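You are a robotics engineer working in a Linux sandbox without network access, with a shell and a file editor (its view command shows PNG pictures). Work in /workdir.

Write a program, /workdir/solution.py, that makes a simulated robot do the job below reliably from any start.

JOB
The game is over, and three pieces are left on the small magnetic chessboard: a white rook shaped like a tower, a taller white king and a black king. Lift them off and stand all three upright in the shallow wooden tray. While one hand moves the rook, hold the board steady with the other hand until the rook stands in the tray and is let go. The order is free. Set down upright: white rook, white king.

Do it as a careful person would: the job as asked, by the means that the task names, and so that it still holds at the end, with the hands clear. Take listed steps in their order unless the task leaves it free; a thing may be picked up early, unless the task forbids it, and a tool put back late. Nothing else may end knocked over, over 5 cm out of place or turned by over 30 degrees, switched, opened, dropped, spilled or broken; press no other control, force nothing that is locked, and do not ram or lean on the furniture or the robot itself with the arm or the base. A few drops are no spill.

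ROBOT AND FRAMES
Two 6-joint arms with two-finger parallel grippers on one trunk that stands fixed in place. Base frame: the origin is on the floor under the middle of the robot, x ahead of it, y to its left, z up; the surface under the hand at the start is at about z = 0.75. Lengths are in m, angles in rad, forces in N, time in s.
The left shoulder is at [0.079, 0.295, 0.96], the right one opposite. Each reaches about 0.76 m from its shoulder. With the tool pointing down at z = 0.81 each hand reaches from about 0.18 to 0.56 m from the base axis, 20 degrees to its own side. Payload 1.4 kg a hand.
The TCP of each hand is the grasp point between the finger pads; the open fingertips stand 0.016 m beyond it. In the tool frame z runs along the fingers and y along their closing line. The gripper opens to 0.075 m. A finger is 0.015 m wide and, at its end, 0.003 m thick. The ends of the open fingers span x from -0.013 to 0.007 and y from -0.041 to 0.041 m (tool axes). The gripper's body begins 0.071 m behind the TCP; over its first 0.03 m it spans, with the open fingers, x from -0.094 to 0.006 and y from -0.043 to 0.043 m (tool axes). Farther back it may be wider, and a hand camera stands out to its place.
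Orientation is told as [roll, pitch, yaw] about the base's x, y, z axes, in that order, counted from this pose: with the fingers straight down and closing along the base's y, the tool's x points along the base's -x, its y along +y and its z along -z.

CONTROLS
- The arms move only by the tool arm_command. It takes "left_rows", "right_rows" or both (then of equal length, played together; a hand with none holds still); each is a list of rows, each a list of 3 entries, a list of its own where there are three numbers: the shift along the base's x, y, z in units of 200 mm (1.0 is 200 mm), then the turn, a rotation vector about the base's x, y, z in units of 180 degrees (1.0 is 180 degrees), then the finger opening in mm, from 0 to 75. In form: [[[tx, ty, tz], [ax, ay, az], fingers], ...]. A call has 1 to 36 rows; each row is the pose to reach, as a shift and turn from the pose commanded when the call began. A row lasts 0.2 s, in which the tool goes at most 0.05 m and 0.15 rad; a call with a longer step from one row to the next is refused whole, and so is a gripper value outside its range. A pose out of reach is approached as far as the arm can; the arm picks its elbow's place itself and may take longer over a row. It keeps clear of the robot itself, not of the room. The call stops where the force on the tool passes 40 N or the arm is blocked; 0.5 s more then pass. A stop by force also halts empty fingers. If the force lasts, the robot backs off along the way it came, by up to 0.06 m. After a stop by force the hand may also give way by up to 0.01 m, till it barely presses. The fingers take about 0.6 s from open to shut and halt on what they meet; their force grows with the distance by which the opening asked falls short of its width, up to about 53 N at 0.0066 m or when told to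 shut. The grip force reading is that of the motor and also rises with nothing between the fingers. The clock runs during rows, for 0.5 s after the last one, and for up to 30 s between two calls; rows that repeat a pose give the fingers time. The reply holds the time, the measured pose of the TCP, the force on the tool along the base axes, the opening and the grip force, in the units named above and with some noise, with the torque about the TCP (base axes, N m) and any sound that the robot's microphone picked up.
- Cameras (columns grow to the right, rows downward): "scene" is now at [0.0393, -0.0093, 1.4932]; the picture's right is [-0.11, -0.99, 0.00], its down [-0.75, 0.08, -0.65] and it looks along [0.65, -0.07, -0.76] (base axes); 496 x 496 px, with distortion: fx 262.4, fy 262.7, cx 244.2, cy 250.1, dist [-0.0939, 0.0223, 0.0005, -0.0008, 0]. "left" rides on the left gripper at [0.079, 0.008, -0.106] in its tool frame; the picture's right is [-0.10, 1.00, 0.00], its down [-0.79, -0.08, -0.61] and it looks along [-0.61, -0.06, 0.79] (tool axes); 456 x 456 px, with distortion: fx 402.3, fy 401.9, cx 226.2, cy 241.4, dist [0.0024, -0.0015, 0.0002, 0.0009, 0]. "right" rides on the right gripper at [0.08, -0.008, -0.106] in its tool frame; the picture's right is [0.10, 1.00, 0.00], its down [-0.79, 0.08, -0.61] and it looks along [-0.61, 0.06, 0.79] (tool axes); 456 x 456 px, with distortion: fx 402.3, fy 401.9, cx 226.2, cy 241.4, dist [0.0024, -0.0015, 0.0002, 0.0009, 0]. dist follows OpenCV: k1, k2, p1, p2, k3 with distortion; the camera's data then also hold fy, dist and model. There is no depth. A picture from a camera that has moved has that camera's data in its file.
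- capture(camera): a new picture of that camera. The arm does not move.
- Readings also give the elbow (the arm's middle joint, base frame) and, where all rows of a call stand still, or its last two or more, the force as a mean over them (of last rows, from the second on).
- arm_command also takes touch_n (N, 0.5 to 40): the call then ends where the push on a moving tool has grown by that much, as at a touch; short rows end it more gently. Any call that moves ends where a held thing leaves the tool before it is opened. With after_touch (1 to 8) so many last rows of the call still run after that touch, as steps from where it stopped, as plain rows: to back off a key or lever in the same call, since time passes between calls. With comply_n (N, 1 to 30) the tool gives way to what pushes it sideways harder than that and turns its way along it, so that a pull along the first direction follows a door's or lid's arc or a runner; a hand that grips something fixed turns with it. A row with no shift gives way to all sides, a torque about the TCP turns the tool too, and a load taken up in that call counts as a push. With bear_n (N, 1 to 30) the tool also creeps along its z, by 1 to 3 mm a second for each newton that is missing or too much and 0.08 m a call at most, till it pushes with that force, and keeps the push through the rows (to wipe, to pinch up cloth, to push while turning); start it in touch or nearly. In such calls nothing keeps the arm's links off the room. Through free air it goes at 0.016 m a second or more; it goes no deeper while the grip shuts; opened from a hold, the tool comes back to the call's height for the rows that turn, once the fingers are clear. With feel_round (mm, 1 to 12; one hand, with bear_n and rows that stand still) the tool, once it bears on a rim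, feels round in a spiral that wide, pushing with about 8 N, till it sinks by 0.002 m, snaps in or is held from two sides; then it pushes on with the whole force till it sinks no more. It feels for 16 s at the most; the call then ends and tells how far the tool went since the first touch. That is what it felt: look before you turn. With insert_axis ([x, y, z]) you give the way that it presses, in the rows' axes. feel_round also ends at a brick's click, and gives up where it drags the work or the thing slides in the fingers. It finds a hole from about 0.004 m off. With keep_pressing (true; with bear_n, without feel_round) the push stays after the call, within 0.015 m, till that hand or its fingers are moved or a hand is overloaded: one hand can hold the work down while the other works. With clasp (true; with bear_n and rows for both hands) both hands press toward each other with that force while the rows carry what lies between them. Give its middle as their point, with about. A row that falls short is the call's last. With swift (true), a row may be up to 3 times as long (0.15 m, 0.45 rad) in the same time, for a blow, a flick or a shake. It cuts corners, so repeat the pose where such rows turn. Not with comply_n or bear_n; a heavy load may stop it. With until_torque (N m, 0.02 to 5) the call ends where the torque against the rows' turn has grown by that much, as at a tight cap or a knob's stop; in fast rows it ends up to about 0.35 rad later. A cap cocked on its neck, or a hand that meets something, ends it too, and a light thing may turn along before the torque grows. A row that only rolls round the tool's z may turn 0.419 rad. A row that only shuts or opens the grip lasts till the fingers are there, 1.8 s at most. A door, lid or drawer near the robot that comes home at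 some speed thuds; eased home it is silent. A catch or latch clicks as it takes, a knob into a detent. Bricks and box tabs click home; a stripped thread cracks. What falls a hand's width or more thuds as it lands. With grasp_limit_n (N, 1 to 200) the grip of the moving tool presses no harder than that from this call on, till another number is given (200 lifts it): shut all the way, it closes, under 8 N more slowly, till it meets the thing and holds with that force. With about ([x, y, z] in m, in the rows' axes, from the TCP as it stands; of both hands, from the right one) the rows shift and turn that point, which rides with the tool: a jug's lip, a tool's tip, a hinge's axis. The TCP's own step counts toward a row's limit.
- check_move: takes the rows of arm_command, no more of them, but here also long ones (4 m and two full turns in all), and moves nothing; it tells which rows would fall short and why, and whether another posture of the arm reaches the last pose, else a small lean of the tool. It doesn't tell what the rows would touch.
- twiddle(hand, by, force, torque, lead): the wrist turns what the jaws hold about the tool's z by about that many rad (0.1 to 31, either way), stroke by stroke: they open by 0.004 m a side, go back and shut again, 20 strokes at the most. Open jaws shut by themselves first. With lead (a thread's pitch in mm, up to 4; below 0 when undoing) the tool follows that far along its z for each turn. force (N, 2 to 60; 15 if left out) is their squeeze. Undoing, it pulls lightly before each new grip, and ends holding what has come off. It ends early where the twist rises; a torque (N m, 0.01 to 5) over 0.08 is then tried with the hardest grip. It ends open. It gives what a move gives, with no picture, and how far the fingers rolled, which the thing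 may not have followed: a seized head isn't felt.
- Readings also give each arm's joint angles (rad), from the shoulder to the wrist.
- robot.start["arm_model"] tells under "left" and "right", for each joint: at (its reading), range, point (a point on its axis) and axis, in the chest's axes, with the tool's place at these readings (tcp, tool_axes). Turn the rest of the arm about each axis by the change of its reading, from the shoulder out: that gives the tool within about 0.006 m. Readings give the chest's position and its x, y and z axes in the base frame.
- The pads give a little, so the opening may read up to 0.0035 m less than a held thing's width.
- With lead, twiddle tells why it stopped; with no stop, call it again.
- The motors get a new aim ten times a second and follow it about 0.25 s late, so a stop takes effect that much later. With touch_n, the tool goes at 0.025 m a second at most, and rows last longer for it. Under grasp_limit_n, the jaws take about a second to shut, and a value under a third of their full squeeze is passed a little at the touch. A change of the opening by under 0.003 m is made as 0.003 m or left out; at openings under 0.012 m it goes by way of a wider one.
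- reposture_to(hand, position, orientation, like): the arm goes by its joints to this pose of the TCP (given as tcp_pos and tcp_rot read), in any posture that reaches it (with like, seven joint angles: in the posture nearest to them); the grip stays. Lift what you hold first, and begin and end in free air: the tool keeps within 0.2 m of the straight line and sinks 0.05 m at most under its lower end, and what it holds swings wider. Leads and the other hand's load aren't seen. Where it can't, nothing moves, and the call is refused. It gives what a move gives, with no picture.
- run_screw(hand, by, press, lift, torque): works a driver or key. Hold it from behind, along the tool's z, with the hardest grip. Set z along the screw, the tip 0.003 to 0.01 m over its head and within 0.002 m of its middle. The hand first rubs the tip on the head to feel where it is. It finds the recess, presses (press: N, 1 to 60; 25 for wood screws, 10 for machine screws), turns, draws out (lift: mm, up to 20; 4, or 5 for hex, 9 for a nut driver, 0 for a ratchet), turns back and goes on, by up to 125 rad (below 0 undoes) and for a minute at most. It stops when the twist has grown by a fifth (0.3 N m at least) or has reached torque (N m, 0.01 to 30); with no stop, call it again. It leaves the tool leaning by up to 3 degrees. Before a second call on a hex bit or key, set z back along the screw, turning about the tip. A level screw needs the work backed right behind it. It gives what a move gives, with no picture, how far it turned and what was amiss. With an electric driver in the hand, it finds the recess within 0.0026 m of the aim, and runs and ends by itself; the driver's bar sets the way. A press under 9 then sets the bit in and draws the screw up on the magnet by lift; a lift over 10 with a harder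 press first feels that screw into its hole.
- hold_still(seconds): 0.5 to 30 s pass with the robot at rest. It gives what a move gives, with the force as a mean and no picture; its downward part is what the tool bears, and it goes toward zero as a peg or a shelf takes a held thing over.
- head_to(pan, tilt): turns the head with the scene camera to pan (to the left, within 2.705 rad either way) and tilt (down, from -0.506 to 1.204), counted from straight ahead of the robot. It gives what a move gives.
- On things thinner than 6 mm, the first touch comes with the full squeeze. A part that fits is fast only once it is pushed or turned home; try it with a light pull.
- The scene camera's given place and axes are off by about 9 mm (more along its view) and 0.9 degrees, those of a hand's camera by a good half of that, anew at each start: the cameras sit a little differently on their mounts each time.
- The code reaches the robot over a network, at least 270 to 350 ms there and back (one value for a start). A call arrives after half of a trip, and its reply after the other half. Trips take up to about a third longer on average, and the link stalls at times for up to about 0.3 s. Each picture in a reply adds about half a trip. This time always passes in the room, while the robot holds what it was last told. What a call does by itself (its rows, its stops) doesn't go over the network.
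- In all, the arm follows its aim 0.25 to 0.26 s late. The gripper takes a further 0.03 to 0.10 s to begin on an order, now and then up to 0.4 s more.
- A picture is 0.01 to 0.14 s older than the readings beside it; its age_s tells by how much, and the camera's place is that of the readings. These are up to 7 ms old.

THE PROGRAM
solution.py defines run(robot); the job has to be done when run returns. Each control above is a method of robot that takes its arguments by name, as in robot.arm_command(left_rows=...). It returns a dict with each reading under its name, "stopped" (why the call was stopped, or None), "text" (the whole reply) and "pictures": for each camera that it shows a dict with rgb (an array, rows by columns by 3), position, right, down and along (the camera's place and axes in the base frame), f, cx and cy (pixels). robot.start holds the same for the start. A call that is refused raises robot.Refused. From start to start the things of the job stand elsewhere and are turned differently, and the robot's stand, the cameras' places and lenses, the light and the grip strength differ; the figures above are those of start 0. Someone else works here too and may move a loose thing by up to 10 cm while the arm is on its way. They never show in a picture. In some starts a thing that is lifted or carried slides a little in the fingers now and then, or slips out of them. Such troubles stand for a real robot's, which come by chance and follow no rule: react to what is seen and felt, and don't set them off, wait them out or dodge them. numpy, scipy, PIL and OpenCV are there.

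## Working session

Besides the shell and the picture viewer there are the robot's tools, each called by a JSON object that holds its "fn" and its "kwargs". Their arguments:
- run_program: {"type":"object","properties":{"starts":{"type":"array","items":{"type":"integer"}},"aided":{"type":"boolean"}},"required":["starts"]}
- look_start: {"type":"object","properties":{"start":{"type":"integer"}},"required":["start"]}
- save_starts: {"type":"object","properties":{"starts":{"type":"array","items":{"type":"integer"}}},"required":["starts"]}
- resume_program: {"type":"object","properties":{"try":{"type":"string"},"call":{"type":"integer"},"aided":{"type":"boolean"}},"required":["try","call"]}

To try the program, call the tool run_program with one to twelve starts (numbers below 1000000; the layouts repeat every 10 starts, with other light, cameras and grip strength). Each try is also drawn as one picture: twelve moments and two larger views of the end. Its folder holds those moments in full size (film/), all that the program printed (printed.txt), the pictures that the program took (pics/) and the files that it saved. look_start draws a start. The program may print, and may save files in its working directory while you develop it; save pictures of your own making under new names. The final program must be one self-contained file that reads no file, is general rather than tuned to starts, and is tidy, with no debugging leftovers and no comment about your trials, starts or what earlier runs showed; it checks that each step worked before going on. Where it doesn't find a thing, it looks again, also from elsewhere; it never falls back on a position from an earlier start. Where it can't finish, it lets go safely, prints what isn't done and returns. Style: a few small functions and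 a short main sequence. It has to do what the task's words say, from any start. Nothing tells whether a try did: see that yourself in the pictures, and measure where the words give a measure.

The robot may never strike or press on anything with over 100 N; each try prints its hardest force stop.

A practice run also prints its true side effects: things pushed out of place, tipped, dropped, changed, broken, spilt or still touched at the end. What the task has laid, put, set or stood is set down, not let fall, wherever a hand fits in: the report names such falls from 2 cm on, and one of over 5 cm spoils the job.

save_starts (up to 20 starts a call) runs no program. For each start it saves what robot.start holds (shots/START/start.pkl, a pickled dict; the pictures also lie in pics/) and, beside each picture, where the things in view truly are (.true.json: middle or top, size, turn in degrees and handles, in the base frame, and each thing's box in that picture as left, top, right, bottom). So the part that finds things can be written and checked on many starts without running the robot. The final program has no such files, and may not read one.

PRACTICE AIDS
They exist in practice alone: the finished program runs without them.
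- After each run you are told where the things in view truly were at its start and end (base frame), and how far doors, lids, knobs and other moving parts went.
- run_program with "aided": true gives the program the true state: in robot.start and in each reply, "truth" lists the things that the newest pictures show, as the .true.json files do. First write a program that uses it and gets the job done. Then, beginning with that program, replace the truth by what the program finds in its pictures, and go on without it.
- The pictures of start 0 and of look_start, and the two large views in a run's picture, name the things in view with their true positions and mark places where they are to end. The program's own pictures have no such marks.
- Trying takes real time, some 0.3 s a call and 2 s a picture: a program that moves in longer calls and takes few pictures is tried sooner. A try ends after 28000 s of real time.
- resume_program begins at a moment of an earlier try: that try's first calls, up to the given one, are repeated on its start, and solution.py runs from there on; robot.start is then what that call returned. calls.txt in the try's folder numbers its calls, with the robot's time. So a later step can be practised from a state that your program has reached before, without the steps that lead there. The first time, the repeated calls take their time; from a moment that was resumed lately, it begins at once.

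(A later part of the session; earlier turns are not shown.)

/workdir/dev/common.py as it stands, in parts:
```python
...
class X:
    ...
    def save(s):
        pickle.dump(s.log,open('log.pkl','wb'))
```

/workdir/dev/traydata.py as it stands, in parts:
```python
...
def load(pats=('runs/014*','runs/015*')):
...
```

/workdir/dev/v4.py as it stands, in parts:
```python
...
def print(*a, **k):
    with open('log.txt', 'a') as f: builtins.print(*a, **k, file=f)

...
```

{"fn": "run_program", "kwargs": {"starts": [128,138,115,125], "aided": true}}

```text
start 128: the program ran to its end; ended at 305 s after 131 calls; force stops 0; side effects: piece tray was pushed out of place; picture: runs/027_start128/film.png
truly, at the start (base frame, m): white rook middle [0.496, 0.046, 0.77], turned -98.0 degrees; folding chessboard middle [0.516, 0.1, 0.755], turned -90.0 degrees; piece tray top [0.343, -0.052, 0.754], turned -71.0 degrees; wooden piece tray middle [0.343, -0.052, 0.757], turned -71.0 degrees; clock start and pause key middle [0.415, -0.302, 0.767], slid to -0.0 (shut 0.0, open 0.002); clock lever middle [0.458, -0.32, 0.8], turned to 3.5 degrees (shut -4.0, open 4.0); far chessboard half middle [0.585, 0.1, 0.758], turned to -0.0 degrees (shut 180.0, open 0.0); clock plus one minute key middle [0.415, -0.326, 0.767], slid to -0.0 (shut 0.0, open 0.002); chess clock middle [0.445, -0.32, 0.773], turned -90.0 degrees; carton lid middle [0.599, 0.424, 0.833], turned to -0.0 degrees (shut 0.0, open 150.0); white serial lead middle [0.537, -0.178, 0.755]; clock reset key middle [0.415, -0.35, 0.767], slid to -0.0 (shut 0.0, open 0.002); white carton middle [0.599, 0.43, 0.791], turned -90.0 degrees; beige serial lead middle [0.608, -0.134, 0.754];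 grey serial plug middle [0.606, -0.098, 0.766], turned -47.0 degrees; thin wire offcut middle [0.64, 0.014, 0.75]
truly, at the end (base frame, m): white rook middle [0.295, 0.149, 0.763], turned -75.0 degrees; folding chessboard middle [0.52, 0.099, 0.755], turned -90.0 degrees; piece tray top [0.306, 0.12, 0.754], turned -63.0 degrees; black king middle [0.306, 0.122, 0.766], turned -63.0 degrees; white king middle [0.32, 0.096, 0.766], turned -107.0 degrees; clock lever middle [0.458, -0.32, 0.8], turned to 3.5 degrees (shut -4.0, open 4.0); clock start and pause key middle [0.415, -0.302, 0.767], slid to -0.0 (shut 0.0, open 0.002); clock plus one minute key middle [0.415, -0.326, 0.767], slid to -0.0 (shut 0.0, open 0.002); clock reset key middle [0.415, -0.35, 0.767], slid to -0.0 (shut 0.0, open 0.002); chess clock middle [0.445, -0.32, 0.773], turned -90.0 degrees; wooden piece tray middle [0.306, 0.12, 0.757], turned -63.0 degrees; white jack plug middle [0.515, -0.264, 0.754], turned 9.0 degrees; white serial lead middle [0.537, -0.178, 0.755]; carton lid middle [0.599, 0.424, 0.833], turned to -0.0 degrees (shut 0.0, open 150.0); tester ping key middle [0.597, -0.284, 0.777], slid to -0.0 (shut 0.0, open 0.002); kitchen scale middle [0.505, -0.52, 0.759], turned -90.0 degrees
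truly, parts that move: clock start and pause key slides from 0 (shut) to 2 (open) mm: -0 at the start, -0 to -0 on the way, -0 at the end; clock lever turns from -4 (shut) to 4 (open) degrees: 3.5 at the start, 3.5 to 3.5 on the way, 3.5 at the end; far chessboard half turns from 180 (shut) to 0 (open) degrees: -0 at the start, -0 to -0 on the way, -0 at the end; clock plus one minute key slides from 0 (shut) to 2 (open) mm: -0 at the start, -0 to -0 on the way, -0 at the end; carton lid turns from 0 (shut) to 150 (open) degrees: -0 at the start, -0 to -0 on the way, -0 at the end; clock reset key slides from 0 (shut) to 2 (open) mm: -0 at the start, -0 to -0 on the way, -0 at the end; tester ping key slides from 0 (shut) to 2 (open) mm: -0 at the start, -0 to -0 on the way, -0 at the end; tester clear key slides from 0 (shut) to 2 (open) mm: -0 at the start, -0 to -0 on the way, -0 at the end
All three pieces stand in the tray.

start 138: the program ran to its end; ended at 913 s after 474 calls; force stops 0; side effects: piece tray was pushed out of place; picture: runs/027_start138/film.png
truly, at the start (base frame, m): white rook middle [0.496, 0.046, 0.77], turned -98.0 degrees; folding chessboard middle [0.516, 0.1, 0.755], turned -90.0 degrees; piece tray top [0.343, -0.052, 0.754], turned -71.0 degrees; black king middle [0.542, 0.046, 0.773], turned -90.0 degrees; white king middle [0.542, 0.077, 0.773], turned -90.0 degrees; wooden piece tray middle [0.343, -0.052, 0.757], turned -71.0 degrees; clock start and pause key middle [0.415, -0.302, 0.767], slid to -0.0 (shut 0.0, open 0.002); clock lever middle [0.458, -0.32, 0.8], turned to 3.5 degrees (shut -4.0, open 4.0); white serial lead middle [0.537, -0.178, 0.755]; chess clock middle [0.445, -0.32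, 0.773], turned -90.0 degrees; far chessboard half middle [0.585, 0.1, 0.758], turned to -0.0 degrees (shut 180.0, open 0.0); grey serial plug middle [0.606, -0.098, 0.766], turned -47.0 degrees; beige serial lead middle [0.608, -0.134, 0.754]; yellow gender changer middle [0.637, -0.07, 0.766], turned -47.0 degrees; carton lid middle [0.599, 0.424, 0.833], turned to -0.0 degrees (shut 0.0, open 150.0); thin wire offcut middle [0.64, 0.014, 0.75]
truly, at the end (base frame, m): folding chessboard middle [0.525, 0.101, 0.755], turned -91.0 degrees; piece tray top [0.283, 0.195, 0.754], turned -47.0 degrees; black king middle [0.264, 0.219, 0.766], turned -58.0 degrees; white king middle [0.56, 0.073, 0.773], turned -92.0 degrees; clock lever middle [0.458, -0.32, 0.8], turned to 3.5 degrees (shut -4.0, open 4.0); clock start and pause key middle [0.415, -0.302, 0.767], slid to -0.0 (shut 0.0, open 0.002); clock plus one minute key middle [0.415, -0.326, 0.767], slid to -0.0 (shut 0.0, open 0.002); clock reset key middle [0.415, -0.35, 0.767], slid to -0.0 (shut 0.0, open 0.002); wooden piece tray middle [0.283, 0.195, 0.757], turned -47.0 degrees; chess clock middle [0.445, -0.32, 0.773], turned -90.0 degrees; white jack plug middle [0.515, -0.264, 0.754], turned 9.0 degrees; white serial lead middle [0.537, -0.178, 0.755]; carton lid middle [0.599, 0.424, 0.833], turned to -0.0 degrees (shut 0.0, open 150.0); tester ping key middle [0.597, -0.284, 0.777], slid to -0.0 (shut 0.0, open 0.002); tester clear key middle [0.597, -0.326, 0.777], slid to -0.0 (shut 0.0, open 0.002); kitchen scale middle [0.505, -0.52, 0.759], turned -90.0 degrees
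truly, parts that move: clock start and pause key slides from 0 (shut) to 2 (open) mm: -0 at the start, -0 to -0 on the way, -0 at the end; clock lever turns from -4 (shut) to 4 (open) degrees: 3.5 at the start, 3.5 to 3.5 on the way, 3.5 at the end; far chessboard half turns from 180 (shut) to 0 (open) degrees: -0 at the start, -0 to -0 on the way, -0 at the end; carton lid turns from 0 (shut) to 150 (open) degrees: -0 at the start, -0 to -0 on the way, -0 at the end; clock plus one minute key slides from 0 (shut) to 2 (open) mm: -0 at the start, -0 to -0 on the way, -0 at the end; clock reset key slides from 0 (shut) to 2 (open) mm: -0 at the start, -0 to -0 on the way, -0 at the end; tester ping key slides from 0 (shut) to 2 (open) mm: -0 at the start, -0 to -0 on the way, -0 at the end; tester clear key slides from 0 (shut) to 2 (open) mm: -0 at the start, -0 to -0 on the way, -0 at the end
white rook: the tray is out of reach
white rook: the tray is out of reach
white rook: the tray is out of reach
white rook: the tray is out of reach
white king: the tray is not where it was
white king: the tray is not where it was
white king: the tray is not where it was
white king: the tray is not where it was
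Not seen standing in the tray: white rook, white king

start 115: the program ran to its end; ended at 327 s after 143 calls; force stops 0; side effects: none; picture: runs/027_start115/film.png
truly, at the start (base frame, m): white rook middle [0.496, -0.004, 0.77], turned -98.0 degrees; folding chessboard middle [0.516, 0.05, 0.755], turned -90.0 degrees; piece tray top [0.337, -0.188, 0.754], turned -70.0 degrees; black king middle [0.542, -0.004, 0.773], turned -90.0 degrees; white king middle [0.542, 0.027, 0.773], turned -90.0 degrees; wooden piece tray middle [0.337, -0.188, 0.757], turned -70.0 degrees; clock start and pause key middle [0.415, -0.352, 0.767], slid to -0.0 (shut 0.0, open 0.002); clock lever middle [0.458, -0.37, 0.8], turned to 3.5 degrees (shut -4.0, open 4.0); clock plus one minute key middle [0.415, -0.376, 0.767], slid to -0.0 (shut 0.0, open 0.002); chess clock middle [0.445, -0.37, 0.773], turned -90.0 degrees; clock reset key middle [0.415, -0.4, 0.767], slid to -0.0 (shut 0.0, open 0.002); white jack plug middle [0.515, -0.314, 0.754], turned 9.0 degrees; white serial lead middle [0.537, -0.228, 0.755]; tester ping key middle [0.597, -0.334, 0.777], slid to -0.0 (shut 0.0, open 0.002); beige serial lead middle [0.608, -0.184, 0.754]; grey serial plug middle [0.606, -0.148, 0.766], turned -47.0 degrees
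truly, at the end (base frame, m): white rook middle [0.322, -0.161, 0.763], turned -86.0 degrees; folding chessboard middle [0.518, 0.05, 0.755], turned -91.0 degrees; piece tray top [0.331, -0.189, 0.754], turned -68.0 degrees; black king middle [0.334, -0.187, 0.766], turned -98.0 degrees; white king middle [0.344, -0.215, 0.766], turned -102.0 degrees; clock start and pause key middle [0.415, -0.352, 0.767], slid to -0.0 (shut 0.0, open 0.002); clock lever middle [0.458, -0.37, 0.8], turned to 3.5 degrees (shut -4.0, open 4.0); clock plus one minute key middle [0.415, -0.376, 0.767], slid to -0.0 (shut 0.0, open 0.002); wooden piece tray middle [0.331, -0.189, 0.757], turned -68.0 degrees; clock reset key middle [0.415, -0.4, 0.767], slid to -0.0 (shut 0.0, open 0.002); chess clock middle [0.445, -0.37, 0.773], turned -90.0 degrees; white jack plug middle [0.515, -0.314, 0.754], turned 9.0 degrees; white serial lead middle [0.537, -0.228, 0.755]; carton lid middle [0.599, 0.374, 0.833], turned to -0.0 degrees (shut 0.0, open 150.0); tester ping key middle [0.597, -0.334, 0.777], slid to -0.0 (shut 0.0, open 0.002); tester clear key middle [0.597, -0.376, 0.777], slid to -0.0 (shut 0.0, open 0.002)
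truly, parts that move: clock start and pause key slides from 0 (shut) to 2 (open) mm: -0 at the start, -0 to -0 on the way, -0 at the end; clock lever turns from -4 (shut) to 4 (open) degrees: 3.5 at the start, 3.5 to 3.5 on the way, 3.5 at the end; clock plus one minute key slides from 0 (shut) to 2 (open) mm: -0 at the start, -0 to -0 on the way, -0 at the end; clock reset key slides from 0 (shut) to 2 (open) mm: -0 at the start, -0 to -0 on the way, -0 at the end; tester ping key slides from 0 (shut) to 2 (open) mm: -0 at the start, -0 to -0 on the way, -0 at the end; carton lid turns from 0 (shut) to 150 (open) degrees: -0 at the start, -0 to -0 on the way, -0 at the end; far chessboard half turns from 180 (shut) to 0 (open) degrees: -0 at the start, -0 to -0 on the way, -0 at the end; tester clear key slides from 0 (shut) to 2 (open) mm: -0 at the start, -0 to -0 on the way, -0 at the end
All three pieces stand in the tray.

start 125: the program ran to its end; ended at 311 s after 141 calls; force stops 0; side effects: piece tray was pushed out of place; picture: runs/027_start125/film.png
truly, at the start (base frame, m): white rook middle [0.496, -0.004, 0.77], turned -98.0 degrees; folding chessboard middle [0.516, 0.05, 0.755], turned -90.0 degrees; piece tray top [0.337, -0.188, 0.754], turned -70.0 degrees; black king middle [0.542, -0.004, 0.773], turned -90.0 degrees; white king middle [0.542, 0.027, 0.773], turned -90.0 degrees; wooden piece tray middle [0.337, -0.188, 0.757], turned -70.0 degrees; white serial lead middle [0.537, -0.228, 0.755]; clock lever middle [0.458, -0.37, 0.8], turned to 3.5 degrees (shut -4.0, open 4.0); chess clock middle [0.445, -0.37, 0.773], turned -90.0 degrees; white jack plug middle [0.515, -0.314, 0.754], turned 9.0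 degrees; grey serial plug middle [0.606, -0.148, 0.766], turned -47.0 degrees; beige serial lead middle [0.608, -0.184, 0.754]; far chessboard half middle [0.585, 0.05, 0.758], turned to -0.0 degrees (shut 180.0, open 0.0); yellow gender changer middle [0.637, -0.12, 0.766], turned -47.0 degrees; thin wire offcut middle [0.64, -0.036, 0.75]; round power plug middle [0.679, -0.054, 0.814], turned -90.0 degrees
truly, at the end (base frame, m): white rook middle [0.289, -0.061, 0.763], turned -84.0 degrees; folding chessboard middle [0.519, 0.05, 0.755], turned -90.0 degrees; piece tray top [0.296, -0.088, 0.754], turned -74.0 degrees; black king middle [0.297, -0.089, 0.766], turned -41.0 degrees; white king middle [0.305, -0.116, 0.766], turned -81.0 degrees; clock start and pause key middle [0.415, -0.352, 0.767], slid to -0.0 (shut 0.0, open 0.002); clock lever middle [0.458, -0.37, 0.8], turned to 3.5 degrees (shut -4.0, open 4.0); clock plus one minute key middle [0.415, -0.376, 0.767], slid to -0.0 (shut 0.0, open 0.002); clock reset key middle [0.415, -0.4, 0.767], slid to -0.0 (shut 0.0, open 0.002); chess clock middle [0.445, -0.37, 0.773], turned -90.0 degrees; white jack plug middle [0.515, -0.314, 0.754], turned 9.0 degrees; wooden piece tray middle [0.296, -0.088, 0.757], turned -74.0 degrees; white serial lead middle [0.537, -0.228, 0.755]; carton lid middle [0.599, 0.374, 0.833], turned to -0.0 degrees (shut 0.0, open 150.0); tester ping key middle [0.597, -0.334, 0.777], slid to -0.0 (shut 0.0, open 0.002); white carton middle [0.599, 0.38, 0.791], turned -90.0 degrees
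truly, parts that move: clock lever turns from -4 (shut) to 4 (open) degrees: 3.5 at the start, 3.5 to 3.5 on the way, 3.5 at the end; far chessboard half turns from 180 (shut) to 0 (open) degrees: -0 at the start, -0 to -0 on the way, 0 at the end; carton lid turns from 0 (shut) to 150 (open) degrees: -0 at the start, -0 to -0 on the way, -0 at the end; clock start and pause key slides from 0 (shut) to 2 (open) mm: -0 at the start, -0 to -0 on the way, -0 at the end; clock plus one minute key slides from 0 (shut) to 2 (open) mm: -0 at the start, -0 to -0 on the way, -0 at the end; clock reset key slides from 0 (shut) to 2 (open) mm: -0 at the start, -0 to -0 on the way, -0 at the end; tester ping key slides from 0 (shut) to 2 (open) mm: -0 at the start, -0 to -0 on the way, -0 at the end; tester clear key slides from 0 (shut) to 2 (open) mm: -0 at the start, -0 to -0 on the way, -0 at the end
All three pieces stand in the tray.
```

```bash
cd /workdir; grep -n "PICK white king" runs/027_start138/log.txt | head -2; awk '/PICK white king/{c++} c==1' runs/027_start138/log.txt | cut -c1-260 | head -40; python3 - <<'E'
import pickle,numpy as np
from PIL import Image
D=pickle.load(open('runs/027_start138/debug.pkl','rb'))
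L=[d for d in D if d['camera']=='left' and 'approach' in d.get('tag','') and 'seen' not in d]
print(len(L))
Image.fromarray(np.hstack([d['picture']['rgb'] for d in L[:2]])).save('/tmp/a.png')
E
```

```text
283:PICK white king left 30.0
328:PICK white king left 30.0
PICK white king left 30.0
  t=575.1 left move [ 197.2 -217.6 -133.2] miss [ 0.4  0.5 -0.1] F [2.4, -0.6, 0.1] op 0.021
[fit 0.00][fit 0.87]   sight left board dz -3.0 [-0.4 -0. ] moved [3.8 0.1] 1.4 crept 0.7
  t=578.8 left move [ 40.7 -17.4 -17.1] miss [ 0.3 -0.6  0.9] F [5.1, -2.1, -1.2] op 0.021
[fit 0.84]   sight left board dz -0.4 [0.  0.1] moved [ 0.1 -0.1] 0.1 crept 1.0
   piece 1.08 [0. 0. 0.]
  t=582.2 left move [  0.4  -0.8 -28.7] miss [ 1.1 -1.4  2. ] F [-0.7, 0.4, -0.6] op 0.021
  left grip 0 0.0038 21.6 [ 0.5 -0.4 -0.1]
  t=588.1 left move [ 0.  0. 30.] miss [ 1.6 -1.   1.9] F [-0.8, 1.9, -0.4] op 0.0038
   TRUTH white king [551.  76. 801. -91.   0.]
   check left hand would fall short: row 1 (row 1: the arm would meet the robot's body; short by 0.055 m and 0.017 rad;
   check left hand would fall short: row 1 (row 1: the arm would meet the robot's body; short by 0.026 m and 0.035 rad;
   check left hand would fall short: row 1 (row 1: the arm would meet the robot's body; short by 0.069 m and 0.052 rad;
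   check every row is in reach
   gap 12.0
PLACE white king [-1.5 -0.   0. ]
  t=598.6 left move [-288.8  158.3   -1.1] miss [ 0.8  0.7 -0.3] F [-2.1, -1.2, -0.2] op 0.0038
   TRUTH white king [ 256.  218.  808. -128.    5.]
[tray 0.45 20][tray 0.52 32]   no sight of tray
  t=603.4 left move [-22.5  44.9  -0.3] miss [-0.4 -0.7 -1.6] F [-0.7, -2.4, 1.3] op 0.0038
   TRUTH white king [ 236.  257.  812. -128.    6.]
[tray 0.20 20][tray 0.44 50]   no sight of tray
TROUBLE white king the tray is not where it was
  t=613.2 left move [ 313.3 -204.1    1.4] miss [-0.3  0.4  0.7] F [0.9, 0.8, -0.9] op 0.0038
   TRUTH white king [553.  76. 802. -91.   0.]
[fit 0.88]   sight left board dz -0.2 [-0.  0.] moved [0.2 1.1] 0.0 crept 0.4
  t=616.2 left move [ -0.1   1.5 -17.1] miss [2.  0.1 0.2] F [-4.0, 3.0, -1.2] op 0.0038
  t=619.0 left move [  2.    0.1 -13.8] miss [-0.3  0.5 -1.7] F [-2.0, 0.8, -0.1] op 0.0038
   TRUTH white king [553.  76. 773. -91.   1.]
  press 4 moved [-0.3  0.2 -2. ] [0.77, -0.47, 4.1]
  press 0 moved [ 0.4 -0.5  2.1] [1.31, -0.48, -0.16]
  left grip 18 0.0178 0.1 [0.1 0.  0. ]
  t=629.6 left move [ 0.  0. 35.] miss [-0.8 -1.7  2.6] F [-4.1, 1.0, 0.3] op 0.0178
  t=634.0 left move [-235.1  232.7  151.6] miss [ 0.5  0.1 -1.4] F [-1.5, 0.2, -0.2] op 0.0178
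scene board 0.91 [556.  96.] -2.0
scene tray 0.76 [272. 192.] -46.0
  t=642.4 left move [ 202.6 -198.9 -131. ] miss [-1.3 -0.4 -1.1] F [-1.2, 1.8, -0.7] op 0.0178
[fit 0.00][fit 0.88]   sight left board dz 1.6 [ 0.1 -0.2] moved [ 3.1 -8.8] -0.6 crept 0.4
  t=647.2 left move [-204.   198.9  127. ] miss [ 1.   0.7 -0.9] F [-4.6, -1.0, -1.4] op 0.0178
  t=652.8 right move [ 208.3  381.4 -131.4] miss [0.4 1.9 6. ] F [6.3, 3.7, -0.2] op 0.0178
8
```

View /tmp/a.png

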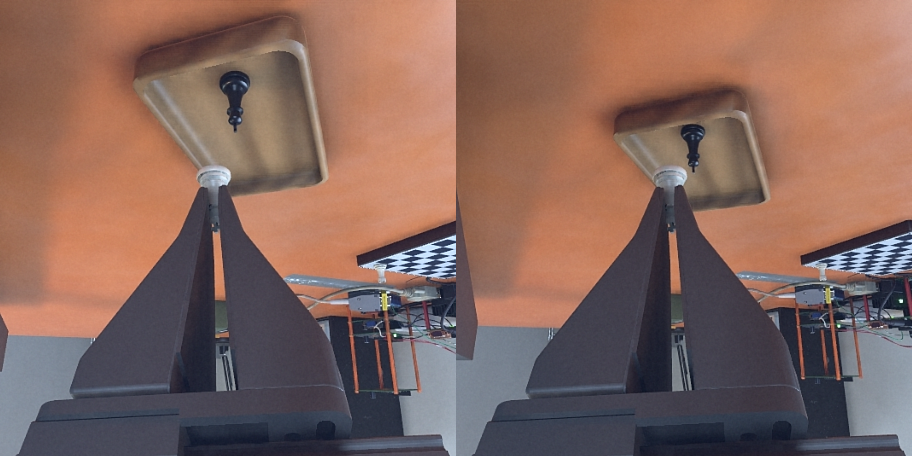

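```bash
cd /workdir; cp dev/v8.py solution.py
```

```text
(no output)
```

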